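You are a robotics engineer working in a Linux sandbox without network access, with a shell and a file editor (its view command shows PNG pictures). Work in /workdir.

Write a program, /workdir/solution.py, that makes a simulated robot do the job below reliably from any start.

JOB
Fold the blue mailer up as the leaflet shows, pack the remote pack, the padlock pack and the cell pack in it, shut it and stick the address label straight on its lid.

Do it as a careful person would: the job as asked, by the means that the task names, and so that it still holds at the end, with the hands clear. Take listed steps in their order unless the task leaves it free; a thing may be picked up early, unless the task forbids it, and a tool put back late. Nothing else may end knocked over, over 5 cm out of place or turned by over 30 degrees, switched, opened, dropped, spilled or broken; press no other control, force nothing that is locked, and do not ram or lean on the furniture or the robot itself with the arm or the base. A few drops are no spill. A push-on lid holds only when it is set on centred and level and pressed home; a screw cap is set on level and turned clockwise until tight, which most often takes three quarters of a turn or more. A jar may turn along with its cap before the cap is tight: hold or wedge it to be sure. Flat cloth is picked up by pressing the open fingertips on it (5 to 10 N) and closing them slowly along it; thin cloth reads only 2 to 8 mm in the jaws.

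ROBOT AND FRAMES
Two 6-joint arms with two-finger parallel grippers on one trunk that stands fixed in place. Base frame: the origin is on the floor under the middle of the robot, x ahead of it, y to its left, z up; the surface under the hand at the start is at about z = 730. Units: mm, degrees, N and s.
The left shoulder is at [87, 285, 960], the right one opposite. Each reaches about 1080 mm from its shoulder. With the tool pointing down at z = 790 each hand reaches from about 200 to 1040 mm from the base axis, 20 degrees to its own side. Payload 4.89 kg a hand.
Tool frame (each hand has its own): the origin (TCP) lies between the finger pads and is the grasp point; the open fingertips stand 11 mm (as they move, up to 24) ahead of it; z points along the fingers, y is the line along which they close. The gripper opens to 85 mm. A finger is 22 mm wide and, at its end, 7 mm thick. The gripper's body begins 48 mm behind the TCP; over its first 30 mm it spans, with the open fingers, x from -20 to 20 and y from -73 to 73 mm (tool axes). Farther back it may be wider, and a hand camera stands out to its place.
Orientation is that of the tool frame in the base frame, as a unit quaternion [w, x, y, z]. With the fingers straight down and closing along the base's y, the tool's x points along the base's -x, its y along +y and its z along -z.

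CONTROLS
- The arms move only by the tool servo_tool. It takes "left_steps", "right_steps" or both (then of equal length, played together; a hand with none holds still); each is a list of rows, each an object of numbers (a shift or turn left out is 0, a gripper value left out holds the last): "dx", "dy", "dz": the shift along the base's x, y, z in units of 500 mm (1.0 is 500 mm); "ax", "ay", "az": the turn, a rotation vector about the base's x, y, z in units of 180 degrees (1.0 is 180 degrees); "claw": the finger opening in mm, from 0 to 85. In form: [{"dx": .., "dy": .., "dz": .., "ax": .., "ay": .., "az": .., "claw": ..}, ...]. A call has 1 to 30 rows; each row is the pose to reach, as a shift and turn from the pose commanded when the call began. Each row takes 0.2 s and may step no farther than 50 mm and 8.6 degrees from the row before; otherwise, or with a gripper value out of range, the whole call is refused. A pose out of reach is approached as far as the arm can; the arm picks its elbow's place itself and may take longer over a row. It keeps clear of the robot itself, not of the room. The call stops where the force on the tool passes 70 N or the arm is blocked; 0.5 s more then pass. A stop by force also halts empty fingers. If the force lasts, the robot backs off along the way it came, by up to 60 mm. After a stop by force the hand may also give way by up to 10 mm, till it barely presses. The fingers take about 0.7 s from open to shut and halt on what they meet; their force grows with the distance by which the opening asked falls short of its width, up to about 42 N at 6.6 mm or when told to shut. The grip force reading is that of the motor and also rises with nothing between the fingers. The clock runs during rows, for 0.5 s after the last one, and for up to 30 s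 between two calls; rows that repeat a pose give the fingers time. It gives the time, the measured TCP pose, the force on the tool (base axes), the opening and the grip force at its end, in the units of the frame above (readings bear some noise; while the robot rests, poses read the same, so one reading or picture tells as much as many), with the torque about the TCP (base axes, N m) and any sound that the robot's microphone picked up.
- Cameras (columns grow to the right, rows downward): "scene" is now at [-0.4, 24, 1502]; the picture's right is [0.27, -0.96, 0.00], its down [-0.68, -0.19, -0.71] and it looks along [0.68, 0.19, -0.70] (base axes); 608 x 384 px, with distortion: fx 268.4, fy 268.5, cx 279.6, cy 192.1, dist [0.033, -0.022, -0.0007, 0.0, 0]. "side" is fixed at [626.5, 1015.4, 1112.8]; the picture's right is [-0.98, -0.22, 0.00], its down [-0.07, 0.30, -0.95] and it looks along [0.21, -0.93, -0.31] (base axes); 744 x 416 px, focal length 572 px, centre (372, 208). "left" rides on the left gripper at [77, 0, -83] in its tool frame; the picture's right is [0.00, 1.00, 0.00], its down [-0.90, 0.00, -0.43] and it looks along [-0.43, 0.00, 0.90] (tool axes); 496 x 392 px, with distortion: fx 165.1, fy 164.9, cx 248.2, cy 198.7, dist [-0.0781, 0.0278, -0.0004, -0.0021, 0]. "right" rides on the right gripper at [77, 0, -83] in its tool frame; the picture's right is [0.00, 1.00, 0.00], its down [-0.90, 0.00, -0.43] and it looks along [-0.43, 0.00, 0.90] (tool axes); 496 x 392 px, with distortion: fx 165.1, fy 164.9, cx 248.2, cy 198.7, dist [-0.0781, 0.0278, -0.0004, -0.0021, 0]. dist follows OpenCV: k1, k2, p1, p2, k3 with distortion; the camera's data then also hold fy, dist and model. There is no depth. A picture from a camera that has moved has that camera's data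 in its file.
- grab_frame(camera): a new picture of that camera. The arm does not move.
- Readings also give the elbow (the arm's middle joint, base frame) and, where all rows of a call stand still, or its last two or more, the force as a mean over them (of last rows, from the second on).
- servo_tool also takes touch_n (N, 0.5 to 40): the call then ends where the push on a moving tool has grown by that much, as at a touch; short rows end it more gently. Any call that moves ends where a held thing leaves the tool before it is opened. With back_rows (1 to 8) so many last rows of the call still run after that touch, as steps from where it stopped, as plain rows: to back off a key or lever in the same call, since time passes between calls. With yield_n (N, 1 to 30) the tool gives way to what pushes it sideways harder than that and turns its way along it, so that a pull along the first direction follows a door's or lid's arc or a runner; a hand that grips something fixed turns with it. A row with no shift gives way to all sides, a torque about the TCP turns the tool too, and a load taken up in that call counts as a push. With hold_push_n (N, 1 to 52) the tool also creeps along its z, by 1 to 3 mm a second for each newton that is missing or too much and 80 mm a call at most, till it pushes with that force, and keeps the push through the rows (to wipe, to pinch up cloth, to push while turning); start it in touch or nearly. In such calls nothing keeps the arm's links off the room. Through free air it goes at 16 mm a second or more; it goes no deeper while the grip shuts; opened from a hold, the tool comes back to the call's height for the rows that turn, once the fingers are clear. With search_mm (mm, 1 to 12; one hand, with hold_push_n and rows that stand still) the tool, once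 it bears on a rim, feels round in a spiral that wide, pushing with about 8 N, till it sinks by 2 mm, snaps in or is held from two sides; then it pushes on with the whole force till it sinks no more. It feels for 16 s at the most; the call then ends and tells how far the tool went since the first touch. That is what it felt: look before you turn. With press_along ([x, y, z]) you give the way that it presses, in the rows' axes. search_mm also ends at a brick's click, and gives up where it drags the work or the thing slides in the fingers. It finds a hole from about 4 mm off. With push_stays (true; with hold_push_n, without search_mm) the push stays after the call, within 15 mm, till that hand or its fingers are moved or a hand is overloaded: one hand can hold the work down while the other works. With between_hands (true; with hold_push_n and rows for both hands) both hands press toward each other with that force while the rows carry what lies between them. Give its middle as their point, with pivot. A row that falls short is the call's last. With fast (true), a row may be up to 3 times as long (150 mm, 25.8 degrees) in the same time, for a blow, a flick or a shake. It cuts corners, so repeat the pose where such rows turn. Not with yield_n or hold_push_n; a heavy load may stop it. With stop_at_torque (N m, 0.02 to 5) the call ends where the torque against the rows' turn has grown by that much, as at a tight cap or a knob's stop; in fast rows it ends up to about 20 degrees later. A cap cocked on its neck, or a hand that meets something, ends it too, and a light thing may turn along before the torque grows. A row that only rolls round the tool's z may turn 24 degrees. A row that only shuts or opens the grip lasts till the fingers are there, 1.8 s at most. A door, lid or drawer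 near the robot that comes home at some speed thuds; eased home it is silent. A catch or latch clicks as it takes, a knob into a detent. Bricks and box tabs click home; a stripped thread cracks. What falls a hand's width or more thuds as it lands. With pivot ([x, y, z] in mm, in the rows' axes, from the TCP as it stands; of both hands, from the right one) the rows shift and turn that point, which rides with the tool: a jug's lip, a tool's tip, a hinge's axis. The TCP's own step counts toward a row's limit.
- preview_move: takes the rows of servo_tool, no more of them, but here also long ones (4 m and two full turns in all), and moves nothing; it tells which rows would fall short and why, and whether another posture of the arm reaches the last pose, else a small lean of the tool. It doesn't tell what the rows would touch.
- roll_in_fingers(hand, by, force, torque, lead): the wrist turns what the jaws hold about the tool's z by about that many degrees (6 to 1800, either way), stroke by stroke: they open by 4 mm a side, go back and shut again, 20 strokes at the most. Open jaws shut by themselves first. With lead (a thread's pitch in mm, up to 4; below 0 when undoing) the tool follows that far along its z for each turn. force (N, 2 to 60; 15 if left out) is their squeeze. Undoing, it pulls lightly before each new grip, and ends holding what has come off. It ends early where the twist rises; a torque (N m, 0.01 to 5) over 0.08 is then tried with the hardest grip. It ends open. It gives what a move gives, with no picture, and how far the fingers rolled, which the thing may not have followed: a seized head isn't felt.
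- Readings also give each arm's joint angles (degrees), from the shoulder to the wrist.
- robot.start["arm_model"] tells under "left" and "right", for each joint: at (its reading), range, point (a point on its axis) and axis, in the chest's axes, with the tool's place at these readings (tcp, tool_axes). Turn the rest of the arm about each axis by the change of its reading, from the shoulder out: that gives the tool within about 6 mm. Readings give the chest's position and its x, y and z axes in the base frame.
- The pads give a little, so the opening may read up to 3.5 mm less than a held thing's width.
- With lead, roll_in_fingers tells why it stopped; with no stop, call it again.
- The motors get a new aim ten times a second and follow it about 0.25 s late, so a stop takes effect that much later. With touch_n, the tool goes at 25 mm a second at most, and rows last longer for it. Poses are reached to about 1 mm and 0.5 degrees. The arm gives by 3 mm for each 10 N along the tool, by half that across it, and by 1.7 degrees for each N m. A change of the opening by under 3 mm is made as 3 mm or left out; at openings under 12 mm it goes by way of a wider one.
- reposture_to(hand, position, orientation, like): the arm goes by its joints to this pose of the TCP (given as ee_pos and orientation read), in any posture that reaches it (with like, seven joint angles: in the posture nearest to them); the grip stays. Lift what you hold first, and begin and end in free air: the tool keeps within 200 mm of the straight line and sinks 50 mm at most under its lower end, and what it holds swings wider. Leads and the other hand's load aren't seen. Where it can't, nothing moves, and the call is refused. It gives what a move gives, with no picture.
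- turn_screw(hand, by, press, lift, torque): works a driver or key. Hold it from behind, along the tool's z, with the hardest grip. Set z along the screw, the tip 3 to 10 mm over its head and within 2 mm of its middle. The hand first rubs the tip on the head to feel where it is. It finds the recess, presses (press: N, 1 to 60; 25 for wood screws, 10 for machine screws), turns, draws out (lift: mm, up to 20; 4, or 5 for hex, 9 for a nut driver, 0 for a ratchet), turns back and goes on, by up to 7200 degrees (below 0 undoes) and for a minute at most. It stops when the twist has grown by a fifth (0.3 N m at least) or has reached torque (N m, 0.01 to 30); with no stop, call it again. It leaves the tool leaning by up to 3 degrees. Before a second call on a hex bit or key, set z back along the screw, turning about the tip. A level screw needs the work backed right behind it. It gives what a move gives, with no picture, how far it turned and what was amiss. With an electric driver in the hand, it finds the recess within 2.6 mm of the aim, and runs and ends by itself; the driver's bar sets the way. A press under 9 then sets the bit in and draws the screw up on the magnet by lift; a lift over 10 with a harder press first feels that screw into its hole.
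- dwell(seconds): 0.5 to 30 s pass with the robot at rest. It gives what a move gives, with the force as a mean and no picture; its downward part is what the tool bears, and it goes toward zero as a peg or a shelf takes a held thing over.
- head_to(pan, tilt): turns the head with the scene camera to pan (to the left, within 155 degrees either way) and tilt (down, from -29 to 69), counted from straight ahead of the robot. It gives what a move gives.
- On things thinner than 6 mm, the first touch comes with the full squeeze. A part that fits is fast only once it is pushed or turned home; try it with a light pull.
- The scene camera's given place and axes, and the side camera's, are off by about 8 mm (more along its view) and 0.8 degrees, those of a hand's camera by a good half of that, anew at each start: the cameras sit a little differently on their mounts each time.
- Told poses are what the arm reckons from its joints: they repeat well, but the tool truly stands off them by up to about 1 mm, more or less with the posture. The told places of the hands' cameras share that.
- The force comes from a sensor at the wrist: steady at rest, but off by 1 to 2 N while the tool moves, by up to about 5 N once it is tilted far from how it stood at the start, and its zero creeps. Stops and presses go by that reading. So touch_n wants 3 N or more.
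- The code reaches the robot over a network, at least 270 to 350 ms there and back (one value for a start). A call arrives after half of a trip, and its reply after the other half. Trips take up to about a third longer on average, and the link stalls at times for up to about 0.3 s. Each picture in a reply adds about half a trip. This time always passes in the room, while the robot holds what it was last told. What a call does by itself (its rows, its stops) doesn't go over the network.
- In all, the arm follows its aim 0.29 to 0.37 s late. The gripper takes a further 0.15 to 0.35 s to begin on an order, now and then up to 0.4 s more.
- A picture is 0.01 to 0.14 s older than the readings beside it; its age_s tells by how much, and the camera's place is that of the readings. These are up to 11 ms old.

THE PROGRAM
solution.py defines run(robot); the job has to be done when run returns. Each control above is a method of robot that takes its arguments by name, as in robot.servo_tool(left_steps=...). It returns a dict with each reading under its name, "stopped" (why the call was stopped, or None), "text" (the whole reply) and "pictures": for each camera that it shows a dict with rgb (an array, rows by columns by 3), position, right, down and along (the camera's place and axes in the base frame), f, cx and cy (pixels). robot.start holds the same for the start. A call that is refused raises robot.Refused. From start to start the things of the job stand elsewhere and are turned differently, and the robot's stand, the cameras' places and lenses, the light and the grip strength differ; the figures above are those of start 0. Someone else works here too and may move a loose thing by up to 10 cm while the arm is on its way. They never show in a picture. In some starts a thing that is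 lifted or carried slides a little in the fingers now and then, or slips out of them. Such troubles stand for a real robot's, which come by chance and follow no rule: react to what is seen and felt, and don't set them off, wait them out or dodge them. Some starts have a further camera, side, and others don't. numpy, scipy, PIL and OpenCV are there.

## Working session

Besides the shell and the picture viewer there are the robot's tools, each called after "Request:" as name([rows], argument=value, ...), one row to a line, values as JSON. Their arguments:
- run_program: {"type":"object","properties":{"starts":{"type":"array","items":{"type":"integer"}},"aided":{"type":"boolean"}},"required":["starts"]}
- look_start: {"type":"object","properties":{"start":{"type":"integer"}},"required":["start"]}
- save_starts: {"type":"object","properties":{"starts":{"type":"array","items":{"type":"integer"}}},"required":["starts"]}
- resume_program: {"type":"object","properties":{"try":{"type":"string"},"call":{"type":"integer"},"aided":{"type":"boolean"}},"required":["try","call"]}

Start 0 reads:
time_s: 0.0
left_ee_pos: [544.1, 378.8, 1030.4]
left_orientation: [0.0, 0.0, 1.0, 0.0]
left_contact_force: [0.0, 0.0, 0.0]
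left_ft_torque: [0.0, 0.0, 0.0]
left_grip_width: 85.2
left_grip_force: 0.0
left_joint angles: [-11.1, -1.2, 0.0, 107.9, 106.7, 90.0, -11.1]
left_elbow: [53.0, 411.0, 1385.0]
right_ee_pos: [579.3, -143.5, 978.4]
right_orientation: [0.0, 0.0, 1.0, 0.0]
right_contact_force: [0.0, 0.0, 0.0]
right_ft_torque: [0.0, 0.0, 0.0]
right_grip_width: 85.2
right_grip_force: 0.1
right_joint angles: [14.9, 15.1, 0.0, 97.3, 112.4, 90.0, 14.9]
right_elbow: [164.9, -384.9, 1370.1]
chest position: [-0.1, -0.1, 960.1]
chest axes: [[1.0, -0.0004, 0.0], [0.0004, 1.0, 0.0], [0.0, 0.0, 1.0]]
head pan, tilt: [15.7, 44.8]
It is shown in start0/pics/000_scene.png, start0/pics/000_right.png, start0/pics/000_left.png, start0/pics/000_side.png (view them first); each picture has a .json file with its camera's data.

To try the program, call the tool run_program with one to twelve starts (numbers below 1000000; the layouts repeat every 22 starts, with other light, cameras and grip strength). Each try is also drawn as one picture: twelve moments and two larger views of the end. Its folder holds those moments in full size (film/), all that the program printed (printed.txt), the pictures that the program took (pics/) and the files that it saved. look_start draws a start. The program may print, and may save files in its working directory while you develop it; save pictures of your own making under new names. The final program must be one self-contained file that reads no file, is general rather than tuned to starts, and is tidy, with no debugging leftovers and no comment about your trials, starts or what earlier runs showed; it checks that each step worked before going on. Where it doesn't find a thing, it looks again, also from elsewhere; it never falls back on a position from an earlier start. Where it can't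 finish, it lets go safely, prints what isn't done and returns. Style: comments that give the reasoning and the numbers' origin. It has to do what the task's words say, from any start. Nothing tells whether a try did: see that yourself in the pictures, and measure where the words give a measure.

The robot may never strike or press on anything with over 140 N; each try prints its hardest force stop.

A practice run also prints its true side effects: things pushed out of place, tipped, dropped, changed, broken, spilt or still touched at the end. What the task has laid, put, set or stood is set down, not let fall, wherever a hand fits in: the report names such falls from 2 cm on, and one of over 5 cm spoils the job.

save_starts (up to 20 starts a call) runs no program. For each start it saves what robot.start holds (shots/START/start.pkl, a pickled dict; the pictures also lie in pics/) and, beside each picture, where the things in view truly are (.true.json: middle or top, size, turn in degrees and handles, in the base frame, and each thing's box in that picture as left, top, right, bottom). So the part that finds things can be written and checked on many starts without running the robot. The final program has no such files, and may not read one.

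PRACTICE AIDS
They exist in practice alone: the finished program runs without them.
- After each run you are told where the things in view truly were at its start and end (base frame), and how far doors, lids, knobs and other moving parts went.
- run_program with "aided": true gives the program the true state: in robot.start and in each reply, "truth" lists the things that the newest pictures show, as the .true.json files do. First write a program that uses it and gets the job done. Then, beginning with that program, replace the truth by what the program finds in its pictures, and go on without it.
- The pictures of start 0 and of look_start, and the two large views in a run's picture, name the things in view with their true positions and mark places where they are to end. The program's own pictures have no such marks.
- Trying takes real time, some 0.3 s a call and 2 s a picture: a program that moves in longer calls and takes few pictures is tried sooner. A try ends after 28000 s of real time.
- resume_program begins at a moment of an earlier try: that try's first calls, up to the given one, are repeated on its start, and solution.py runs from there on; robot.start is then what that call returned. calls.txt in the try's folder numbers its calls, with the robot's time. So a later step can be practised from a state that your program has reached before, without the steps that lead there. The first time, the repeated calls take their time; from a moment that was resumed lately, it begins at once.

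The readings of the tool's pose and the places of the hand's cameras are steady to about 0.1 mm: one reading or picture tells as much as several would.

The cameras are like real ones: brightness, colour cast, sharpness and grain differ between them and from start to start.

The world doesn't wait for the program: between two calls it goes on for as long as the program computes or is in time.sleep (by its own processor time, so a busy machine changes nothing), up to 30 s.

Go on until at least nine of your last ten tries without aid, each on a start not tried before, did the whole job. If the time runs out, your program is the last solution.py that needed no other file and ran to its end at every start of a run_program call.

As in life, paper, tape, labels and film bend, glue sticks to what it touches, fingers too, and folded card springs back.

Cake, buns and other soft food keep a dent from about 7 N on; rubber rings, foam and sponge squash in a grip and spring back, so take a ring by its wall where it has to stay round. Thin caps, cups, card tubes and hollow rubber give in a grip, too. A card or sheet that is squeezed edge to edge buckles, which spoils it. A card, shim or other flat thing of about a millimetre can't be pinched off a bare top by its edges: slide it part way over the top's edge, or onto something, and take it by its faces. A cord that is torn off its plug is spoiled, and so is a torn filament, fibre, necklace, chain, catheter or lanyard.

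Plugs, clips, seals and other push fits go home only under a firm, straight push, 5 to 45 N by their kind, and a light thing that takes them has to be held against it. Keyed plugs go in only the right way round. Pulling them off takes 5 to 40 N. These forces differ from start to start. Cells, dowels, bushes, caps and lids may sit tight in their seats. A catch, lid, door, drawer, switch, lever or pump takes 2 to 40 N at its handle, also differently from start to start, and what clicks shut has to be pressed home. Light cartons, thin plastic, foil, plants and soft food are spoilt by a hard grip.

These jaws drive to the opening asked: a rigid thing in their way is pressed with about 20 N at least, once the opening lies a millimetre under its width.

```bash
cd /workdir; ls -laR . | head -60; nproc; free -g; python3 -V
```

```text
.:
total 16
drwxr-xr-x  4 agent agent 4096 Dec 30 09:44 .
drwxr-xr-x 22 root  root  4096 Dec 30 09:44 ..
drwxr-xr-x  2 agent agent 4096 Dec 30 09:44 pics
drwxr-xr-x  3 agent agent 4096 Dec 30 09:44 start0

./pics:
total 8
drwxr-xr-x 2 agent agent 4096 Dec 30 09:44 .
drwxr-xr-x 4 agent agent 4096 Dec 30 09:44 ..

./start0:
total 12
drwxr-xr-x 3 agent agent 4096 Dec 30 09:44 .
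drwxr-xr-x 4 agent agent 4096 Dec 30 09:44 ..
drwxr-xr-x 2 agent agent 4096 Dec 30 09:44 pics

./start0/pics:
total 1340
drwxr-xr-x 2 agent agent   4096 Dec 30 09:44 .
drwxr-xr-x 3 agent agent   4096 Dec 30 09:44 ..
-rw-r--r-- 1 agent agent    272 Jan  1  1970 000_left.json
-rw-r--r-- 1 agent agent 251737 Jan  1  1970 000_left.png
-rw-r--r-- 1 agent agent    272 Jan  1  1970 000_right.json
-rw-r--r-- 1 agent agent 314636 Jan  1  1970 000_right.png
-rw-r--r-- 1 agent agent    268 Jan  1  1970 000_scene.json
-rw-r--r-- 1 agent agent 319391 Jan  1  1970 000_scene.png
-rw-r--r-- 1 agent agent    197 Jan  1  1970 000_side.json
-rw-r--r-- 1 agent agent 458743 Jan  1  1970 000_side.png
2
               total        used        free      shared  buff/cache   available
Mem:               3           0           3           0           0           3
Swap:              0           0           0
Python 3.13.15
```

View /workdir/start0/pics/000_scene.png

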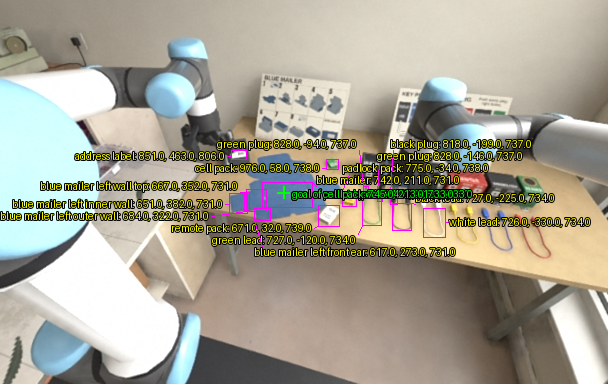

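View /workdir/start0/pics/000_right.png

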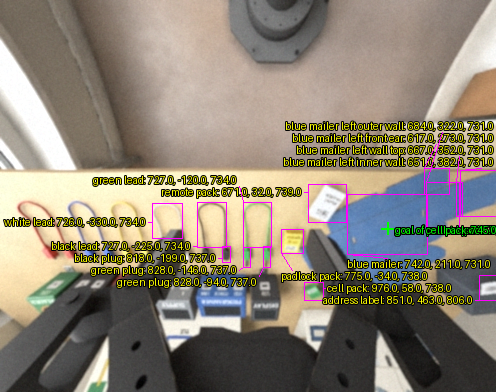

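View /workdir/start0/pics/000_left.png

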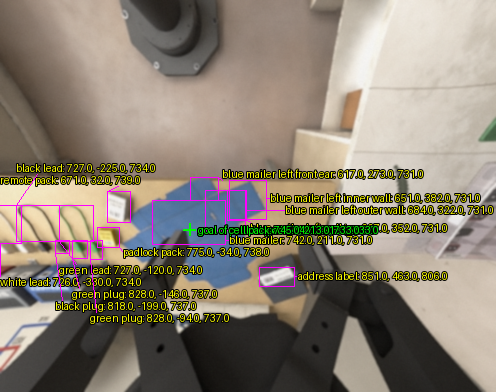

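View /workdir/start0/pics/000_side.png

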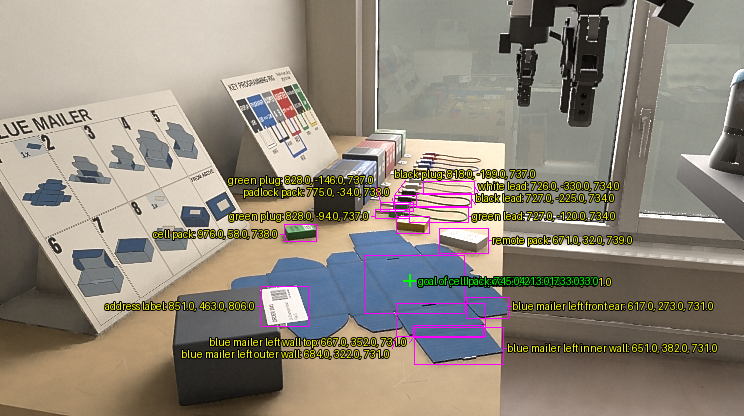

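Request:
save_starts(starts=[0,1,2,3,4,5,6,7,8,9,10,11])

```text
shots/0: start.pkl, pics/000_scene.true.json, pics/000_right.true.json, pics/000_left.true.json, pics/000_side.true.json
shots/1: start.pkl, pics/000_scene.true.json, pics/000_right.true.json, pics/000_left.true.json, pics/000_side.true.json
shots/2: start.pkl, pics/000_scene.true.json, pics/000_right.true.json, pics/000_left.true.json, pics/000_side.true.json
shots/3: start.pkl, pics/000_scene.true.json, pics/000_right.true.json, pics/000_left.true.json, pics/000_side.true.json
shots/4: start.pkl, pics/000_scene.true.json, pics/000_right.true.json, pics/000_left.true.json, pics/000_side.true.json
shots/5: start.pkl, pics/000_scene.true.json, pics/000_right.true.json, pics/000_left.true.json, pics/000_side.true.json
shots/6: start.pkl, pics/000_scene.true.json, pics/000_right.true.json, pics/000_left.true.json, pics/000_side.true.json
shots/7: start.pkl, pics/000_scene.true.json, pics/000_right.true.json, pics/000_left.true.json, pics/000_side.true.json
shots/8: start.pkl, pics/000_scene.true.json, pics/000_right.true.json, pics/000_left.true.json, pics/000_side.true.json
shots/9: start.pkl, pics/000_scene.true.json, pics/000_right.true.json, pics/000_left.true.json, pics/000_side.true.json
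shots/10: start.pkl, pics/000_scene.true.json, pics/000_right.true.json, pics/000_left.true.json, pics/000_side.true.json
shots/11: start.pkl, pics/000_scene.true.json, pics/000_right.true.json, pics/000_left.true.json, pics/000_side.true.json
```

```bash
cd /workdir; cat start0/pics/*.json; ls -R shots | head -40; pip list 2>/dev/null
```

```text
{"position": [466.7, 378.8, 1114.7], "right": [-0.0013, 1.0, -0.0005], "down": [0.9019, 0.0014, 0.432], "along": [0.432, 0.0002, -0.9019], "f": 165.1, "cx": 248.2, "cy": 198.7, "fy": 164.9, "dist": [-0.0781, 0.0278, -0.0004, -0.0021, 0], "model": "radial", "age_s": 0.044}{"position": [502.0, -142.8, 1061.2], "right": [0.0, 1.0, -0.0006], "down": [0.9023, 0.0002, 0.4311], "along": [0.4311, -0.0006, -0.9023], "f": 165.1, "cx": 248.2, "cy": 198.7, "fy": 164.9, "dist": [-0.0781, 0.0278, -0.0004, -0.0021, 0], "model": "radial", "age_s": 0.043}{"position": [-0.4, 24.0, 1502.0], "right": [0.2699, -0.9629, 0.0], "down": [-0.6781, -0.1901, -0.7099], "along": [0.6836, 0.1916, -0.7043], "f": 268.4, "cx": 279.6, "cy": 192.1, "fy": 268.5, "dist": [0.033, -0.022, -0.0007, 0.0, 0], "model": "radial", "age_s": 0.017}{"position": [626.5, 1015.4, 1112.8], "right": [-0.9762, -0.217, 0.0], "down": [-0.0665, 0.2992, -0.9519], "along": [0.2066, -0.9292, -0.3065], "f": 571.5, "cx": 372.0, "cy": 208.0, "age_s": 0.039}shots:
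0
1
10
11
2
3
4
5
6
7
8
9

shots/0:
pics
start.pkl

shots/0/pics:
000_left.json
000_left.png
000_left.true.json
000_right.json
000_right.png
000_right.true.json
000_scene.json
000_scene.png
000_scene.true.json
000_side.json
000_side.png
000_side.true.json

shots/1:
pics
start.pkl

shots/1/pics:
000_left.json
000_left.png
000_left.true.json
```

```bash
cd /workdir; python3 -c "
import pickle,json
s=pickle.load(open('shots/0/start.pkl','rb'))
for k,v in s.items():
    if k=='pictures':
        for c,p in v.items(): print(c,{a:(b if a!='rgb' else b.shape) for a,b in p.items()})
    else: print(k,':',v)
"; cat shots/0/pics/000_side.true.json; python3 -c "import cv2,scipy,numpy,PIL;print(cv2.__version__,scipy.__version__,numpy.__version__,PIL.__version__)"; python3 -c "import matplotlib" ; python3 -c "import mujoco"
```

```text
stopped : None
text : time_s: 0.0
left_ee_pos: [544.1, 378.8, 1030.4]
left_orientation: [0.0, 0.0, 1.0, 0.0]
left_contact_force: [0.0, 0.0, 0.0]
left_ft_torque: [0.0, 0.0, 0.0]
left_grip_width: 85.2
left_grip_force: 0.0
left_joint angles: [-11.1, -1.2, 0.0, 107.9, 106.7, 90.0, -11.1]
left_elbow: [53.0, 411.0, 1385.0]
right_ee_pos: [579.3, -143.5, 978.4]
right_orientation: [0.0, 0.0, 1.0, 0.0]
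right_contact_force: [0.0, 0.0, 0.0]
right_ft_torque: [0.0, 0.0, 0.0]
right_grip_width: 85.2
right_grip_force: 0.1
right_joint angles: [14.9, 15.1, 0.0, 97.3, 112.4, 90.0, 14.9]
right_elbow: [164.9, -384.9, 1370.1]
chest position: [-0.1, -0.1, 960.1]
chest axes: [[1.0, -0.0004, 0.0], [0.0004, 1.0, 0.0], [0.0, 0.0, 1.0]]
head pan, tilt: [15.7, 44.8]
time_s : 0.0
left_ee_pos : [544.1, 378.8, 1030.4]
left_orientation : [0.0, 0.0, 1.0, 0.0]
left_contact_force : [0.0, 0.0, 0.0]
left_ft_torque : [0.0, 0.0, 0.0]
left_grip_width : 85.2
left_grip_force : 0.0
left_joint angles : [-11.1, -1.2, 0.0, 107.9, 106.7, 90.0, -11.1]
left_elbow : [53.0, 411.0, 1385.0]
right_ee_pos : [579.3, -143.5, 978.4]
right_orientation : [0.0, 0.0, 1.0, 0.0]
right_contact_force : [0.0, 0.0, 0.0]
right_ft_torque : [0.0, 0.0, 0.0]
right_grip_width : 85.2
right_grip_force : 0.1
right_joint angles : [14.9, 15.1, 0.0, 97.3, 112.4, 90.0, 14.9]
right_elbow : [164.9, -384.9, 1370.1]
chest position : [-0.1, -0.1, 960.1]
chest axes : [[1.0, -0.0004, 0.0], [0.0004, 1.0, 0.0], [0.0, 0.0, 1.0]]
head pan, tilt : [15.7, 44.8]
scene {'position': array([-4.000e-01,  2.400e+01,  1.502e+03]), 'right': array([ 0.2699, -0.9629,  0.    ]), 'down': array([-0.6781, -0.1901, -0.7099]), 'along': array([ 0.6836,  0.1916, -0.7043]), 'f': 268.4, 'cx': 279.6, 'cy': 192.1, 'fy': 268.5, 'dist': array([ 0.033 , -0.022 , -0.0007,  0.    ,  0.    ]), 'model': 'radial', 'age_s': 0.017, 'rgb': (384, 608, 3)}
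right {'position': array([ 502. , -142.8, 1061.2]), 'right': array([ 0.e+00,  1.e+00, -6.e-04]), 'down': array([9.023e-01, 2.000e-04, 4.311e-01]), 'along': array([ 4.311e-01, -6.000e-04, -9.023e-01]), 'f': 165.1, 'cx': 248.2, 'cy': 198.7, 'fy': 164.9, 'dist': array([-0.0781,  0.0278, -0.0004, -0.0021,  0.    ]), 'model': 'radial', 'age_s': 0.043, 'rgb': (392, 496, 3)}
left {'position': array([ 466.7,  378.8, 1114.7]), 'right': array([-1.3e-03,  1.0e+00, -5.0e-04]), 'down': array([0.9019, 0.0014, 0.432 ]), 'along': array([ 4.320e-01,  2.000e-04, -9.019e-01]), 'f': 165.1, 'cx': 248.2, 'cy': 198.7, 'fy': 164.9, 'dist': array([-0.0781,  0.0278, -0.0004, -0.0021,  0.    ]), 'model': 'radial', 'age_s': 0.044, 'rgb': (392, 496, 3)}
side {'position': array([ 626.5, 1015.4, 1112.8]), 'right': array([-0.9762, -0.217 ,  0.    ]), 'down': array([-0.0665,  0.2992, -0.9519]), 'along': array([ 0.2066, -0.9292, -0.3065]), 'f': 571.5, 'cx': 372.0, 'cy': 208.0, 'age_s': 0.039, 'rgb': (416, 744, 3)}
arm_model : {'left': {'at': [-11.15, -1.18, 0.0, 107.86, 106.73, 90.02, -11.09], 'range': [[-170.0, 170.0], [-95.0, 112.0], [0.0, 0.0], [2.0, 164.0], [-66.0, 273.0], [-170.0, 170.0], [-175.0, 175.0]], 'point': [[60.0, 420.0, 0.0], [86.7, 284.6, 0.0], [86.7, 284.6, 0.0], [52.8, 411.4, 424.9], [421.2, 484.0, 312.4], [445.7, 359.4, 312.4], [543.9, 378.8, 212.5]], 'axis': [[0.0, 0.0, -1.0], [-0.1933, 0.9811, 0.0], [0.0, 0.0, 0.0], [-0.1933, 0.9811, 0.0], [0.1933, -0.9811, 0.0], [0.9811, 0.1933, 0.0009], [-0.0008, -0.0006, 1.0]], 'slides': [False, False, False, False, False, False, False], 'tcp': [544.0, 378.9, 70.4], 'tool_axes': [[-1.0, -0.0009, -0.0008], [-0.0009, 1.0, 0.0006], [0.0008, 0.0006, -1.0]]}, 'right': {'at': [14.88, 15.12, 0.0, 97.32, 112.41, 89.97, 14.89], 'range': [[-170.0, 170.0], [-95.0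, 112.0], [0.0, 0.0], [2.0, 164.0], [-66.0, 273.0], [-170.0, 170.0], [-175.0, 175.0]], 'point': [[60.0, -420.0, 0.0], [24.6, -286.6, 0.0], [24.6, -286.6, 0.0], [165.3, -384.8, 410.3], [515.5, -291.8, 260.7], [482.9, -169.0, 260.7], [579.5, -143.3, 160.6]], 'axis': [[0.0, 0.0, 1.0], [-0.2568, 0.9665, 0.0], [0.0, 0.0, 0.0], [-0.2568, 0.9665, 0.0], [0.2568, -0.9665, 0.0], [-0.9665, -0.2568, 0.0004], [-0.0006, 0.0005, -1.0]], 'slides': [False, False, False, False, False, False, False], 'tcp': [579.4, -143.2, 18.6], 'tool_axes': [[-1.0, 0.0002, 0.0006], [0.0002, 1.0, 0.0005], [-0.0006, 0.0005, -1.0]]}}
{"time_s": 0.0, "things": [{"name": "blue mailer", "centre": [742.0, 211.0, 731.0], "size": [186.0, 103.0, 3.0], "yaw": -62.0, "tilt": 0, "foot_top_z": [730.0, 733.0], "box": [364, 255, 464, 313]}, {"name": "remote pack", "centre": [671.0, 32.0, 739.0], "size": [46.0, 76.0, 18.0], "yaw": 67.0, "tilt": 0, "foot_top_z": [730.0, 748.0], "box": [439, 228, 488, 253]}, {"name": "blue mailer inside", "top": [745.0, 213.0, 733.0], "size": [142.0, 76.0], "yaw": -62.0}, {"name": "padlock pack", "centre": [775.0, -34.0, 738.0], "size": [40.0, 58.0, 17.0], "yaw": 85.0, "tilt": 0, "foot_top_z": [730.0, 747.0], "box": [396, 216, 429, 233]}, {"name": "cell pack", "centre": [976.0, 58.0, 738.0], "size": [36.0, 54.0, 16.0], "yaw": -58.0, "tilt": 0, "foot_top_z": [730.0, 746.0], "box": [284, 224, 316, 241]}, {"name": "address label", "centre": [851.0, 463.0, 806.0], "size": [89.0, 44.0, 0.0], "yaw": -62.0, "tilt": 0, "foot_top_z": [805.0, 806.0], "box": [261, 286, 308, 326]}, {"name": "green lead", "centre": [727.0, -120.0, 734.0], "corners": [[681.0, -143.0, 732.0], [794.0, -146.0, 737.0], [794.0, -94.0, 737.0], [681.0, -97.0, 732.0]], "top_z": 738.0, "box": [409, 206, 468, 222]}, {"name": "black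 lead", "centre": [727.0, -225.0, 734.0], "corners": [[681.0, -248.0, 732.0], [794.0, -251.0, 737.0], [794.0, -199.0, 737.0], [681.0, -202.0, 732.0]], "top_z": 738.0, "box": [416, 193, 471, 207]}, {"name": "blue mailer left inner wall", "centre": [651.0, 382.0, 731.0], "handles": [[641.0, 403.0, 731.0]], "moves": "turns", "axis": [0.88, 0.47, 0.0], "pivot": [666.0, 355.0, 731.0], "now": -0.0, "shut_open": [90.0, 0.0], "box": [414, 327, 503, 364]}, {"name": "blue mailer left wall top", "centre": [667.0, 352.0, 731.0], "moves": "turns", "axis": [0.88, 0.47, 0.0], "pivot": [669.0, 349.0, 731.0], "now": -0.0, "shut_open": [90.0, 0.0], "box": [413, 325, 483, 337]}, {"name": "blue mailer left front ear", "centre": [617.0, 273.0, 731.0], "handles": [[613.0, 289.0, 731.0]], "moves": "turns", "axis": [0.88, 0.47, 0.0], "pivot": [626.0, 251.0, 731.0], "now": -0.0, "shut_open": [90.0, 0.0], "box": [466, 297, 508, 318]}, {"name": "blue mailer left outer wall", "centre": [684.0, 322.0, 731.0], "moves": "turns", "axis": [0.88, 0.47, 0.0], "pivot": [698.0, 294.0, 731.0], "now": -0.0, "shut_open": [90.0, 0.0], "box": [396, 303, 485, 336]}, {"name": "white lead", "centre": [726.0, -330.0, 734.0], "corners": [[681.0, -353.0, 732.0], [794.0, -356.0, 737.0], [794.0, -304.0, 737.0], [681.0, -307.0, 732.0]], "top_z": 738.0, "box": [423, 181, 474, 194]}, {"name": "green plug", "centre": [828.0, -146.0, 737.0], "size": [17.0, 15.0, 72.0], "yaw": -90.0, "tilt": 90, "foot_top_z": [730.0, 745.0], "box": [380, 202, 413, 211]}, {"name": "black plug", "centre": [818.0, -199.0, 737.0], "size": [17.0, 15.0, 52.0], "yaw": -90.0, "tilt": 90, "foot_top_z": [730.0, 745.0], "box": [394, 195, 416, 204]}, {"name": "green plug", "centre": [828.0, -94.0, 737.0], "size": [17.0, 15.0, 72.0], "yaw": -90.0, "tilt":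 90, "foot_top_z": [730.0, 745.0], "box": [375, 209, 409, 218]}]}4.12.0 1.16.1 2.3.5 12.3.0Traceback (most recent call last):
  File "<string>", line 1, in <module>
    import matplotlib
ModuleNotFoundError: No module named 'matplotlib'
```

View /workdir/shots/0/pics/000_side.png

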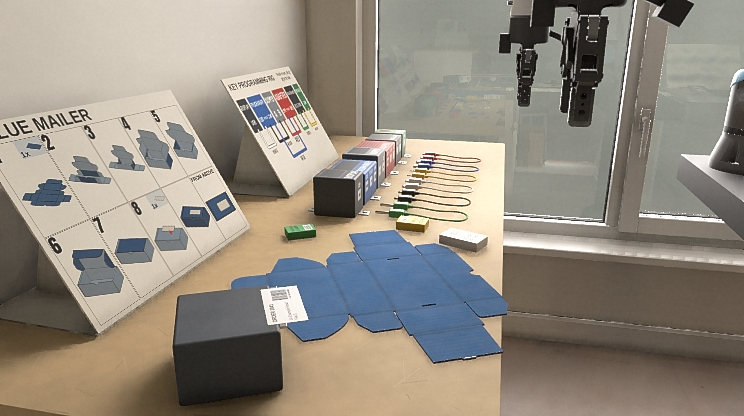

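Request:
save_starts(starts=[12,13,14,15,16,17,18,19,20,21])

```text
shots/12: start.pkl, pics/000_scene.true.json, pics/000_right.true.json, pics/000_left.true.json, pics/000_side.true.json
shots/13: start.pkl, pics/000_scene.true.json, pics/000_right.true.json, pics/000_left.true.json, pics/000_side.true.json
shots/14: start.pkl, pics/000_scene.true.json, pics/000_right.true.json, pics/000_left.true.json, pics/000_side.true.json
shots/15: start.pkl, pics/000_scene.true.json, pics/000_right.true.json, pics/000_left.true.json, pics/000_side.true.json
shots/16: start.pkl, pics/000_scene.true.json, pics/000_right.true.json, pics/000_left.true.json, pics/000_side.true.json
shots/17: start.pkl, pics/000_scene.true.json, pics/000_right.true.json, pics/000_left.true.json, pics/000_side.true.json
shots/18: start.pkl, pics/000_scene.true.json, pics/000_right.true.json, pics/000_left.true.json, pics/000_side.true.json
shots/19: start.pkl, pics/000_scene.true.json, pics/000_right.true.json, pics/000_left.true.json, pics/000_side.true.json
shots/20: start.pkl, pics/000_scene.true.json, pics/000_right.true.json, pics/000_left.true.json, pics/000_side.true.json
shots/21: start.pkl, pics/000_scene.true.json, pics/000_right.true.json, pics/000_left.true.json, pics/000_side.true.json
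```

```bash
cd /workdir; mkdir -p w; cat > w/summ.py <<'E'
import json,glob,pickle,sys
for s in range(22):
    th={}
    for f in sorted(glob.glob(f'shots/{s}/pics/*.true.json')):
        for t in json.load(open(f))['things']:
            th.setdefault(t['name'],t)
    st=pickle.load(open(f'shots/{s}/start.pkl','rb'))
    print(s,list(st['pictures']),st['left_ee_pos'],st['right_ee_pos'],st['head pan, tilt'],st['chest position'])
    for n in ['blue mailer','blue mailer inside','remote pack','padlock pack','cell pack','address label']:
        t=th.get(n)
        if t: print('   ',n,t.get('centre',t.get('top')),t['size'],t['yaw'],t.get('foot_top_z'))
    print('    others',[n for n in th if n not in ['blue mailer','blue mailer inside','remote pack','padlock pack','cell pack','address label']])
E
python3 w/summ.py
```

```text
0 ['scene', 'right', 'left', 'side'] [544.1, 378.8, 1030.4] [579.3, -143.5, 978.4] [15.7, 44.8] [-0.1, -0.1, 960.1]
    blue mailer [742.0, 211.0, 731.0] [186.0, 103.0, 3.0] -62.0 [730.0, 733.0]
    blue mailer inside [745.0, 213.0, 733.0] [142.0, 76.0] -62.0 None
    remote pack [671.0, 32.0, 739.0] [46.0, 76.0, 18.0] 67.0 [730.0, 748.0]
    padlock pack [775.0, -34.0, 738.0] [40.0, 58.0, 17.0] 85.0 [730.0, 747.0]
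    cell pack [976.0, 58.0, 738.0] [36.0, 54.0, 16.0] -58.0 [730.0, 746.0]
    address label [851.0, 463.0, 806.0] [89.0, 44.0, 0.0] -62.0 [805.0, 806.0]
    others ['green lead', 'black lead', 'blue mailer left inner wall', 'blue mailer left wall top', 'blue mailer left front ear', 'blue mailer left outer wall', 'white lead', 'green plug', 'black plug']
1 ['scene', 'right', 'left', 'side'] [521.1, 414.5, 993.2] [620.4, -109.7, 1014.5] [7.6, 41.9] [-0.1, 0.1, 959.9]
    blue mailer [754.0, 283.0, 731.0] [186.0, 103.0, 3.0] -104.0 [730.0, 733.0]
    blue mailer inside [758.0, 282.0, 733.0] [142.0, 76.0] -104.0 None
    remote pack [760.0, -53.0, 739.0] [46.0, 76.0, 18.0] 91.0 [730.0, 748.0]
    padlock pack [923.0, 15.0, 738.0] [40.0, 58.0, 17.0] -31.0 [730.0, 747.0]
    cell pack [1010.0, 44.0, 738.0] [36.0, 54.0, 16.0] 101.0 [730.0, 746.0]
    address label [970.0, 467.0, 806.0] [89.0, 44.0, 0.0] -76.0 [805.0, 806.0]
    others ['blue mailer left front ear', 'green lead', 'blue mailer front wall', 'black lead', 'blue mailer right inner wall', 'blue mailer right front ear', 'blue mailer left outer wall', 'green plug', 'blue mailer left wall top']
2 ['scene', 'right', 'left', 'side'] [549.0, 391.2, 965.7] [548.5, -117.0, 993.2] [12.9, 43.1] [0.0, 0.0, 959.9]
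    blue mailer [773.0, 171.0, 731.0] [186.0, 103.0, 3.0] -91.0 [730.0, 733.0]
    blue mailer inside [777.0, 171.0, 733.0] [142.0, 76.0] -91.0 None
    remote pack [723.0, -89.0, 739.0] [46.0, 76.0, 18.0] -84.0 [730.0, 748.0]
    padlock pack [910.0, -1.0, 738.0] [40.0, 58.0, 17.0] 45.0 [730.0, 747.0]
    cell pack [658.0, 10.0, 738.0] [36.0, 54.0, 16.0] -90.0 [730.0, 746.0]
    address label [926.0, 446.0, 806.0] [89.0, 44.0, 0.0] -72.0 [805.0, 806.0]
    others ['blue mailer left front ear', 'green lead', 'blue mailer left inner wall', 'blue mailer left wall top', 'blue mailer left outer wall', 'blue mailer right front ear', 'blue mailer front wall', 'black lead', 'blue mailer right inner wall', 'blue mailer right wall top']
3 ['scene', 'right', 'left', 'side'] [622.4, 384.0, 983.2] [555.0, -211.2, 973.6] [6.2, 43.9] [0.1, -0.1, 960.0]
    blue mailer [752.0, 160.0, 731.0] [186.0, 103.0, 3.0] -103.0 [730.0, 733.0]
    blue mailer inside [756.0, 160.0, 733.0] [142.0, 76.0] -103.0 None
    remote pack [691.0, -87.0, 739.0] [46.0, 76.0, 18.0] -99.0 [730.0, 748.0]
    padlock pack [924.0, -86.0, 738.0] [40.0, 58.0, 17.0] 93.0 [730.0, 747.0]
    cell pack [839.0, -70.0, 738.0] [36.0, 54.0, 16.0] 85.0 [730.0, 746.0]
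    address label [914.0, 462.0, 806.0] [89.0, 44.0, 0.0] -98.0 [805.0, 806.0]
    others ['blue mailer left front ear', 'green lead', 'black lead', 'blue mailer left inner wall', 'blue mailer left wall top', 'blue mailer left outer wall', 'blue mailer front wall', 'white lead', 'blue mailer right inner wall', 'green plug']
4 ['scene', 'right', 'left', 'side'] [496.3, 375.9, 1041.9] [553.7, -88.8, 976.2] [16.7, 41.2] [0.1, 0.0, 960.0]
    blue mailer [753.0, 316.0, 731.0] [186.0, 103.0, 3.0] -85.0 [730.0, 733.0]
    blue mailer inside [757.0, 316.0, 733.0] [142.0, 76.0] -85.0 None
    remote pack [691.0, 101.0, 739.0] [46.0, 76.0, 18.0] -3.0 [730.0, 748.0]
    padlock pack [770.0, 15.0, 738.0] [40.0, 58.0, 17.0] -48.0 [730.0, 747.0]
    cell pack [1008.0, 184.0, 738.0] [36.0, 54.0, 16.0] -40.0 [730.0, 746.0]
    address label [940.0, 577.0, 806.0] [89.0, 44.0, 0.0] -113.0 [805.0, 806.0]
    others ['green lead', 'black lead', 'blue mailer left front ear', 'blue mailer front wall', 'white lead', 'blue mailer right inner wall', 'blue mailer right front ear', 'green plug', 'black plug']
5 ['scene', 'right', 'left', 'side'] [611.9, 527.6, 981.5] [554.9, -78.1, 1019.9] [19.6, 45.6] [0.2, -0.1, 960.0]
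    blue mailer [705.0, 253.0, 731.0] [186.0, 103.0, 3.0] -81.0 [730.0, 733.0]
    blue mailer inside [709.0, 254.0, 733.0] [142.0, 76.0] -81.0 None
    remote pack [650.0, 16.0, 739.0] [46.0, 76.0, 18.0] -17.0 [730.0, 748.0]
    padlock pack [793.0, -25.0, 738.0] [40.0, 58.0, 17.0] -109.0 [730.0, 747.0]
    cell pack [881.0, 30.0, 738.0] [36.0, 54.0, 16.0] 25.0 [730.0, 746.0]
    address label [896.0, 514.0, 806.0] [89.0, 44.0, 0.0] -102.0 [805.0, 806.0]
    others ['blue mailer left inner wall', 'blue mailer left wall top', 'blue mailer left outer wall', 'blue mailer left front ear', 'blue mailer left back ear', 'green lead', 'black lead', 'blue mailer right front ear', 'blue mailer right inner wall', 'blue mailer left lid wing']
6 ['scene', 'right', 'left', 'side'] [472.9, 416.3, 969.0] [558.6, -46.3, 1019.6] [15.0, 42.9] [-0.1, -0.0, 960.1]
    blue mailer [719.0, 258.0, 731.0] [186.0, 103.0, 3.0] -72.0 [730.0, 733.0]
    blue mailer inside [722.0, 259.0, 733.0] [142.0, 76.0] -72.0 None
    remote pack [674.0, -10.0, 739.0] [46.0, 76.0, 18.0] 82.0 [730.0, 748.0]
    padlock pack [832.0, -5.0, 738.0] [40.0, 58.0, 17.0] 17.0 [730.0, 747.0]
    cell pack [907.0, 72.0, 738.0] [36.0, 54.0, 16.0] -165.0 [730.0, 746.0]
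    address label [929.0, 530.0, 806.0] [89.0, 44.0, 0.0] -122.0 [805.0, 806.0]
    others ['blue mailer left front ear', 'blue mailer left inner wall', 'blue mailer left wall top', 'blue mailer left outer wall', 'green lead', 'blue mailer front wall', 'blue mailer right front ear', 'blue mailer left back ear', 'black lead', 'blue mailer right inner wall']
7 ['scene', 'right', 'left', 'side'] [552.8, 403.3, 966.6] [591.4, -126.0, 1033.0] [17.1, 44.3] [0.1, 0.2, 959.8]
    blue mailer [721.0, 291.0, 731.0] [186.0, 103.0, 3.0] -92.0 [730.0, 733.0]
    blue mailer inside [725.0, 291.0, 733.0] [142.0, 76.0] -92.0 None
    remote pack [668.0, -15.0, 739.0] [46.0, 76.0, 18.0] -164.0 [730.0, 748.0]
    padlock pack [784.0, -17.0, 738.0] [40.0, 58.0, 17.0] 52.0 [730.0, 747.0]
    cell pack [911.0, 76.0, 738.0] [36.0, 54.0, 16.0] -170.0 [730.0, 746.0]
    address label [931.0, 506.0, 806.0] [89.0, 44.0, 0.0] -110.0 [805.0, 806.0]
    others ['blue mailer left front ear', 'blue mailer front wall', 'blue mailer left outer wall', 'blue mailer left wall top', 'blue mailer left inner wall', 'green lead', 'blue mailer right front ear', 'black lead', 'blue mailer left back ear', 'blue mailer back wall']
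8 ['scene', 'right', 'left', 'side'] [607.5, 324.7, 992.9] [609.6, -217.2, 1061.4] [26.2, 42.5] [-0.1, 0.1, 960.0]
    blue mailer [745.0, 193.0, 731.0] [186.0, 103.0, 3.0] -78.0 [730.0, 733.0]
    blue mailer inside [749.0, 193.0, 733.0] [142.0, 76.0] -78.0 None
    remote pack [668.0, -13.0, 739.0] [46.0, 76.0, 18.0] -169.0 [730.0, 748.0]
    padlock pack [923.0, -51.0, 738.0] [40.0, 58.0, 17.0] -127.0 [730.0, 747.0]
    cell pack [787.0, -80.0, 738.0] [36.0, 54.0, 16.0] 26.0 [730.0, 746.0]
    address label [851.0, 433.0, 806.0] [89.0, 44.0, 0.0] -94.0 [805.0, 806.0]
    others ['blue mailer left front ear', 'blue mailer left wall top', 'blue mailer left outer wall', 'blue mailer left inner wall', 'blue mailer front wall', 'blue mailer left back ear', 'green lead', 'black lead', 'blue mailer back wall', 'blue mailer right front ear']
9 ['scene', 'right', 'left', 'side'] [670.6, 445.4, 1015.3] [552.9, -93.8, 1026.9] [10.7, 43.3] [-0.0, -0.1, 960.1]
    blue mailer [778.0, 244.0, 731.0] [186.0, 103.0, 3.0] -82.0 [730.0, 733.0]
    blue mailer inside [782.0, 245.0, 733.0] [142.0, 76.0] -82.0 None
    remote pack [716.0, -25.0, 739.0] [46.0, 76.0, 18.0] 165.0 [730.0, 748.0]
    padlock pack [904.0, 3.0, 738.0] [40.0, 58.0, 17.0] 1.0 [730.0, 747.0]
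    cell pack [974.0, -17.0, 738.0] [36.0, 54.0, 16.0] 75.0 [730.0, 746.0]
    address label [873.0, 482.0, 806.0] [89.0, 44.0, 0.0] -89.0 [805.0, 806.0]
    others ['blue mailer left inner wall', 'blue mailer left wall top', 'blue mailer left front ear', 'blue mailer left outer wall', 'blue mailer left back ear', 'blue mailer front wall', 'label feeder', 'green lead', 'blue mailer left lid wing', 'blue mailer back wall']
10 ['scene', 'right', 'left', 'side'] [620.1, 506.9, 1064.0] [555.5, -75.3, 1041.8] [10.9, 43.0] [-0.1, 0.1, 960.0]
    blue mailer [697.0, 234.0, 731.0] [186.0, 103.0, 3.0] -107.0 [730.0, 733.0]
    blue mailer inside [701.0, 233.0, 733.0] [142.0, 76.0] -107.0 None
    remote pack [682.0, -34.0, 739.0] [46.0, 76.0, 18.0] 48.0 [730.0, 748.0]
    padlock pack [900.0, 20.0, 738.0] [40.0, 58.0, 17.0] 167.0 [730.0, 747.0]
    cell pack [1001.0, -31.0, 738.0] [36.0, 54.0, 16.0] 122.0 [730.0, 746.0]
    address label [835.0, 485.0, 806.0] [89.0, 44.0, 0.0] -87.0 [805.0, 806.0]
    others ['blue mailer right inner wall', 'green lead', 'blue mailer right wall top', 'blue mailer left front ear', 'blue mailer left inner wall', 'blue mailer left wall top', 'blue mailer right outer wall', 'blue mailer left outer wall', 'black lead', 'blue mailer right front ear']
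11 ['scene', 'right', 'left', 'side'] [619.8, 438.4, 1067.1] [557.5, -54.8, 1062.9] [12.3, 43.1] [-0.0, -0.1, 960.0]
    blue mailer [698.0, 237.0, 731.0] [186.0, 103.0, 3.0] -77.0 [730.0, 733.0]
    blue mailer inside [702.0, 238.0, 733.0] [142.0, 76.0] -77.0 None
    remote pack [667.0, -30.0, 739.0] [46.0, 76.0, 18.0] -154.0 [730.0, 748.0]
    padlock pack [791.0, -17.0, 738.0] [40.0, 58.0, 17.0] 23.0 [730.0, 747.0]
    cell pack [919.0, 64.0, 738.0] [36.0, 54.0, 16.0] 59.0 [730.0, 746.0]
    address label [901.0, 533.0, 806.0] [89.0, 44.0, 0.0] -105.0 [805.0, 806.0]
    others ['blue mailer left inner wall', 'blue mailer left wall top', 'blue mailer left outer wall', 'blue mailer left front ear', 'blue mailer left back ear', 'green lead', 'blue mailer right front ear', 'blue mailer right inner wall', 'blue mailer right wall top', 'blue mailer front wall']
12 ['scene', 'right', 'left', 'side'] [556.7, 412.9, 1053.7] [557.5, -58.7, 1018.8] [7.4, 43.3] [0.1, -0.0, 960.2]
    blue mailer [761.0, 234.0, 731.0] [186.0, 103.0, 3.0] -74.0 [730.0, 733.0]
    blue mailer inside [764.0, 235.0, 733.0] [142.0, 76.0] -74.0 None
    remote pack [730.0, -49.0, 739.0] [46.0, 76.0, 18.0] -88.0 [730.0, 748.0]
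    padlock pack [848.0, -30.0, 738.0] [40.0, 58.0, 17.0] 26.0 [730.0, 747.0]
    cell pack [994.0, 86.0, 738.0] [36.0, 54.0, 16.0] 52.0 [730.0, 746.0]
    address label [922.0, 485.0, 806.0] [89.0, 44.0, 0.0] -66.0 [805.0, 806.0]
    others ['blue mailer left front ear', 'blue mailer left inner wall', 'blue mailer left wall top', 'green lead', 'blue mailer right front ear', 'blue mailer left outer wall', 'black lead', 'blue mailer right inner wall', 'blue mailer front wall', 'blue mailer right wall top']
13 ['scene', 'right', 'left', 'side'] [547.8, 314.8, 1040.2] [553.4, -89.4, 1071.3] [13.1, 43.5] [-0.1, 0.2, 959.9]
    blue mailer [765.0, 232.0, 731.0] [186.0, 103.0, 3.0] -81.0 [730.0, 733.0]
    blue mailer inside [769.0, 232.0, 733.0] [142.0, 76.0] -81.0 None
    remote pack [977.0, -37.0, 739.0] [46.0, 76.0, 18.0] 136.0 [730.0, 748.0]
    padlock pack [867.0, -7.0, 738.0] [40.0, 58.0, 17.0] -96.0 [730.0, 747.0]
    cell pack [695.0, -70.0, 738.0] [36.0, 54.0, 16.0] 22.0 [730.0, 746.0]
    address label [854.0, 461.0, 806.0] [89.0, 44.0, 0.0] -84.0 [805.0, 806.0]
    others ['blue mailer left front ear', 'blue mailer front wall', 'blue mailer left outer wall', 'blue mailer left wall top', 'blue mailer left inner wall', 'green lead', 'blue mailer right front ear', 'blue mailer left back ear', 'black lead', 'green plug']
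14 ['scene', 'right', 'left', 'side'] [673.4, 404.4, 984.1] [556.7, -64.1, 1058.2] [14.3, 43.2] [0.0, 0.1, 960.0]
    blue mailer [731.0, 232.0, 731.0] [186.0, 103.0, 3.0] -80.0 [730.0, 733.0]
    blue mailer inside [735.0, 233.0, 733.0] [142.0, 76.0] -80.0 None
    remote pack [713.0, -38.0, 739.0] [46.0, 76.0, 18.0] -44.0 [730.0, 748.0]
    padlock pack [932.0, -4.0, 738.0] [40.0, 58.0, 17.0] 21.0 [730.0, 747.0]
    cell pack [912.0, 75.0, 738.0] [36.0, 54.0, 16.0] -178.0 [730.0, 746.0]
    address label [846.0, 529.0, 806.0] [89.0, 44.0, 0.0] -96.0 [805.0, 806.0]
    others ['blue mailer left inner wall', 'blue mailer left wall top', 'blue mailer left outer wall', 'blue mailer left front ear', 'blue mailer left back ear', 'blue mailer front wall', 'blue mailer left lid wing', 'blue mailer back wall', 'label feeder', 'blue mailer lid']
15 ['scene', 'right', 'left', 'side'] [558.7, 382.8, 1001.9] [550.1, -105.1, 1046.7] [12.8, 42.3] [-0.1, -0.1, 960.1]
    blue mailer [774.0, 244.0, 731.0] [186.0, 103.0, 3.0] -84.0 [730.0, 733.0]
    blue mailer inside [778.0, 245.0, 733.0] [142.0, 76.0] -84.0 None
    remote pack [752.0, -38.0, 739.0] [46.0, 76.0, 18.0] -81.0 [730.0, 748.0]
    padlock pack [1009.0, 105.0, 738.0] [40.0, 58.0, 17.0] -144.0 [730.0, 747.0]
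    cell pack [924.0, 28.0, 738.0] [36.0, 54.0, 16.0] -158.0 [730.0, 746.0]
    address label [871.0, 520.0, 806.0] [89.0, 44.0, 0.0] -85.0 [805.0, 806.0]
    others ['blue mailer left front ear', 'blue mailer front wall', 'blue mailer left wall top', 'blue mailer left inner wall', 'blue mailer left outer wall', 'green lead', 'blue mailer left back ear', 'blue mailer right front ear', 'black lead', 'blue mailer back wall']
16 ['scene', 'right', 'left', 'side'] [492.9, 426.0, 1012.2] [560.1, -27.9, 1016.6] [16.5, 42.5] [0.1, -0.2, 960.0]
    blue mailer [787.0, 301.0, 731.0] [186.0, 103.0, 3.0] -68.0 [730.0, 733.0]
    blue mailer inside [790.0, 303.0, 733.0] [142.0, 76.0] -68.0 None
    remote pack [729.0, 35.0, 739.0] [46.0, 76.0, 18.0] -31.0 [730.0, 748.0]
    padlock pack [820.0, 8.0, 738.0] [40.0, 58.0, 17.0] -107.0 [730.0, 747.0]
    cell pack [986.0, 87.0, 738.0] [36.0, 54.0, 16.0] 153.0 [730.0, 746.0]
    address label [938.0, 551.0, 806.0] [89.0, 44.0, 0.0] -79.0 [805.0, 806.0]
    others ['blue mailer left front ear', 'green lead', 'blue mailer left inner wall', 'blue mailer left wall top', 'blue mailer left outer wall', 'black lead', 'blue mailer front wall', 'blue mailer right front ear', 'green plug']
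17 ['scene', 'right', 'left', 'side'] [450.7, 395.0, 1061.4] [555.5, -73.5, 1026.5] [15.0, 43.2] [-0.1, -0.1, 960.0]
    blue mailer [799.0, 290.0, 731.0] [186.0, 103.0, 3.0] -102.0 [730.0, 733.0]
    blue mailer inside [803.0, 289.0, 733.0] [142.0, 76.0] -102.0 None
    remote pack [695.0, 24.0, 739.0] [46.0, 76.0, 18.0] 134.0 [730.0, 748.0]
    padlock pack [886.0, 45.0, 738.0] [40.0, 58.0, 17.0] -35.0 [730.0, 747.0]
    cell pack [1047.0, 106.0, 738.0] [36.0, 54.0, 16.0] 151.0 [730.0, 746.0]
    address label [915.0, 544.0, 806.0] [89.0, 44.0, 0.0] -92.0 [805.0, 806.0]
    others ['green lead', 'black lead', 'blue mailer right inner wall', 'blue mailer right wall top', 'white lead', 'blue mailer right front ear', 'green plug', 'blue mailer front wall', 'black plug']
18 ['scene', 'right', 'left', 'side'] [628.2, 360.3, 965.9] [552.5, -97.8, 1030.2] [11.0, 42.8] [-0.0, -0.1, 960.0]
    blue mailer [720.0, 237.0, 731.0] [186.0, 103.0, 3.0] -75.0 [730.0, 733.0]
    blue mailer inside [724.0, 238.0, 733.0] [142.0, 76.0] -75.0 None
    remote pack [879.0, 20.0, 739.0] [46.0, 76.0, 18.0] -121.0 [730.0, 748.0]
    padlock pack [779.0, -25.0, 738.0] [40.0, 58.0, 17.0] -76.0 [730.0, 747.0]
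    cell pack [967.0, 62.0, 738.0] [36.0, 54.0, 16.0] 1.0 [730.0, 746.0]
    address label [878.0, 468.0, 806.0] [89.0, 44.0, 0.0] -76.0 [805.0, 806.0]
    others ['blue mailer left front ear', 'blue mailer left wall top', 'blue mailer left outer wall', 'blue mailer left inner wall', 'blue mailer left back ear', 'blue mailer front wall', 'blue mailer back wall', 'blue mailer left lid wing', 'green lead', 'blue mailer right front ear']
19 ['scene', 'right', 'left', 'side'] [501.3, 324.1, 983.0] [554.2, -81.7, 1038.9] [10.5, 43.9] [0.1, 0.1, 960.0]
    blue mailer [736.0, 186.0, 731.0] [186.0, 103.0, 3.0] -87.0 [730.0, 733.0]
    blue mailer inside [740.0, 186.0, 733.0] [142.0, 76.0] -87.0 None
    remote pack [688.0, -94.0, 739.0] [46.0, 76.0, 18.0] 90.0 [730.0, 748.0]
    padlock pack [653.0, 20.0, 738.0] [40.0, 58.0, 17.0] -80.0 [730.0, 747.0]
    cell pack [940.0, -58.0, 738.0] [36.0, 54.0, 16.0] 112.0 [730.0, 746.0]
    address label [858.0, 438.0, 806.0] [89.0, 44.0, 0.0] -74.0 [805.0, 806.0]
    others ['blue mailer left front ear', 'blue mailer front wall', 'blue mailer left wall top', 'blue mailer left outer wall', 'blue mailer left inner wall', 'blue mailer right front ear', 'green lead', 'blue mailer right inner wall', 'blue mailer right wall top', 'blue mailer right outer wall']
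20 ['scene', 'right', 'left', 'side'] [603.7, 476.9, 1063.8] [592.2, -136.2, 1070.3] [8.7, 42.4] [0.0, -0.0, 959.9]
    blue mailer [759.0, 250.0, 731.0] [186.0, 103.0, 3.0] -87.0 [730.0, 733.0]
    blue mailer inside [763.0, 250.0, 733.0] [142.0, 76.0] -87.0 None
    remote pack [705.0, -30.0, 739.0] [46.0, 76.0, 18.0] 86.0 [730.0, 748.0]
    padlock pack [909.0, -1.0, 738.0] [40.0, 58.0, 17.0] 8.0 [730.0, 747.0]
    cell pack [1025.0, 16.0, 738.0] [36.0, 54.0, 16.0] -132.0 [730.0, 746.0]
    address label [908.0, 458.0, 806.0] [89.0, 44.0, 0.0] -69.0 [805.0, 806.0]
    others ['blue mailer left front ear', 'blue mailer left inner wall', 'blue mailer left wall top', 'blue mailer left outer wall', 'green lead', 'black lead', 'blue mailer front wall', 'blue mailer left back ear', 'blue mailer right inner wall', 'white lead']
21 ['scene', 'right', 'left', 'side'] [597.5, 394.1, 1011.6] [554.3, -82.2, 1069.0] [15.9, 41.4] [-0.0, 0.1, 959.8]
    blue mailer [820.0, 278.0, 731.0] [186.0, 103.0, 3.0] -94.0 [730.0, 733.0]
    blue mailer inside [824.0, 278.0, 733.0] [142.0, 76.0] -94.0 None
    remote pack [927.0, 103.0, 739.0] [46.0, 76.0, 18.0] -67.0 [730.0, 748.0]
    padlock pack [1030.0, 75.0, 738.0] [40.0, 58.0, 17.0] -101.0 [730.0, 747.0]
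    cell pack [707.0, 92.0, 738.0] [36.0, 54.0, 16.0] -47.0 [730.0, 746.0]
    address label [987.0, 522.0, 806.0] [89.0, 44.0, 0.0] -101.0 [805.0, 806.0]
    others ['blue mailer left front ear', 'blue mailer front wall', 'blue mailer left outer wall', 'blue mailer left wall top', 'blue mailer left inner wall', 'blue mailer right front ear', 'green lead', 'black lead', 'blue mailer left back ear', 'blue mailer right outer wall']
```

```bash
cd /workdir; cat > w/parts.py <<'E'
import json,glob,pickle,sys,numpy as np
# parts in mailer frame: u along depth (toward the lid), v to the left
P={}
for s in range(22):
    th={}
    for f in sorted(glob.glob(f'shots/{s}/pics/*.true.json')):
        for t in json.load(open(f))['things']:
            th.setdefault(t['name'],t)
    m=th['blue mailer']; a=np.radians(m['yaw']+90)
    R=np.array([[np.cos(a),np.sin(a),0],[-np.sin(a),np.cos(a),0],[0,0,1]])
    c=np.array(m['centre']);c[2]=730
    for n,t in th.items():
        if n.startswith('blue mailer ') and 'pivot' in t:
            P.setdefault(n,[]).append(np.r_[R@(np.array(t['centre'])-c),R@(np.array(t['pivot'])-c),R@np.array(t['axis']),R@(np.array(t['handles'][0])-c) if 'handles' in t else np.zeros(3),t['shut_open']])
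        if n=='label feeder': print(s,t,th['address label'])
np.set_printoptions(precision=1,suppress=True,linewidth=200)
for n,v in sorted(P.items()): print(f'{n:34s}',len(v),np.mean(v,0))
E
python3 w/parts.py; python3 -c "import mujoco; print(mujoco.__version__)"
python3 - <<'E'
from PIL import Image
im=Image.open('/workdir/shots/0/pics/000_side.png').crop((0,80,260,340)).resize((1040,1040),Image.LANCZOS); im.save('/workdir/w/leaf.png')
W=Image.new('RGB',(744*2,416*3))
for i,s in enumerate([1,2,3,4,5,9]):
    W.paste(Image.open(f'/workdir/shots/{s}/pics/000_side.png').resize((744,416)),((i%2)*744,(i//2)*416))
W.save('/workdir/w/sides.png')
E
```

```text
9 {'name': 'label feeder', 'centre': [934.0, 484.0, 767.0], 'size': [120.0, 118.0, 75.0], 'yaw': -89.0, 'tilt': 0, 'foot_top_z': [730.0, 805.0], 'box': [240, 237, 290, 288]} {'name': 'address label', 'centre': [873.0, 482.0, 806.0], 'size': [89.0, 44.0, 0.0], 'yaw': -89.0, 'tilt': 0, 'foot_top_z': [805.0, 806.0], 'box': [246, 247, 285, 263]}
14 {'name': 'label feeder', 'centre': [907.0, 523.0, 767.0], 'size': [120.0, 118.0, 75.0], 'yaw': -96.0, 'tilt': 0, 'foot_top_z': [730.0, 805.0], 'box': [265, 231, 314, 287]} {'name': 'address label', 'centre': [846.0, 529.0, 806.0], 'size': [89.0, 44.0, 0.0], 'yaw': -96.0, 'tilt': 0, 'foot_top_z': [805.0, 806.0], 'box': [281, 241, 302, 258]}
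blue mailer back wall              6 [83.4 -0.2  1.  51.4 -0.1  1.  -0.  -1.   0.   0.   0.   0.  90.   0. ]
blue mailer front wall             19 [-82.6   0.1   1.1 -51.4   0.1   1.    0.    1.    0.    0.    0.    0.   90.    0. ]
blue mailer left back ear          12 [ 81.7 112.3   1.   84.   89.6   1.    1.   -0.    0.   78.  129.1   1.   90.    0. ]
blue mailer left front ear         21 [-81.4 112.7   1.  -83.7  90.    1.    1.   -0.    0.  -77.6 129.6   1.   90.    0. ]
blue mailer left inner wall        19 [  0.3 193.8   1.1   0.2 163.    1.1   1.   -0.    0.    0.5 217.2   1.1  90.    0. ]
blue mailer left lid wing          4 [164.5 104.7   1.  163.1  81.8   1.    1.   -0.    0.  174.4 127.6   1.   90.    0. ]
blue mailer left outer wall        20 [  0.2 125.    1.    0.   93.4   1.    1.   -0.    0.    0.    0.    0.   90.    0. ]
blue mailer left wall top          20 [  0.2 159.9   1.1   0.1 156.4   1.1   1.   -0.    0.    0.    0.    0.   90.    0. ]
blue mailer lid                    1 [164.6   0.4   1.  113.8   0.2   1.    0.   -1.    0.    0.    0.    0.   90.    0. ]
blue mailer right front ear        17 [ -81.7 -112.3    1.   -84.   -89.7    1.    -1.     0.     0.   -77.9 -129.3    1.    90.     0. ]
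blue mailer right inner wall       12 [  -0.3 -193.6    1.    -0.2 -162.8    1.    -1.     0.     0.    -0.5 -217.1    1.    90.     0. ]
blue mailer right outer wall       3 [  -0.4 -124.9    1.    -0.1  -93.5    1.    -1.    -0.     0.     0.     0.     0.    90.     0. ]
blue mailer right wall top         6 [  -0.6 -159.9    1.    -0.5 -156.3    1.    -1.     0.     0.     0.     0.     0.    90.     0. ]
3.10.0
```

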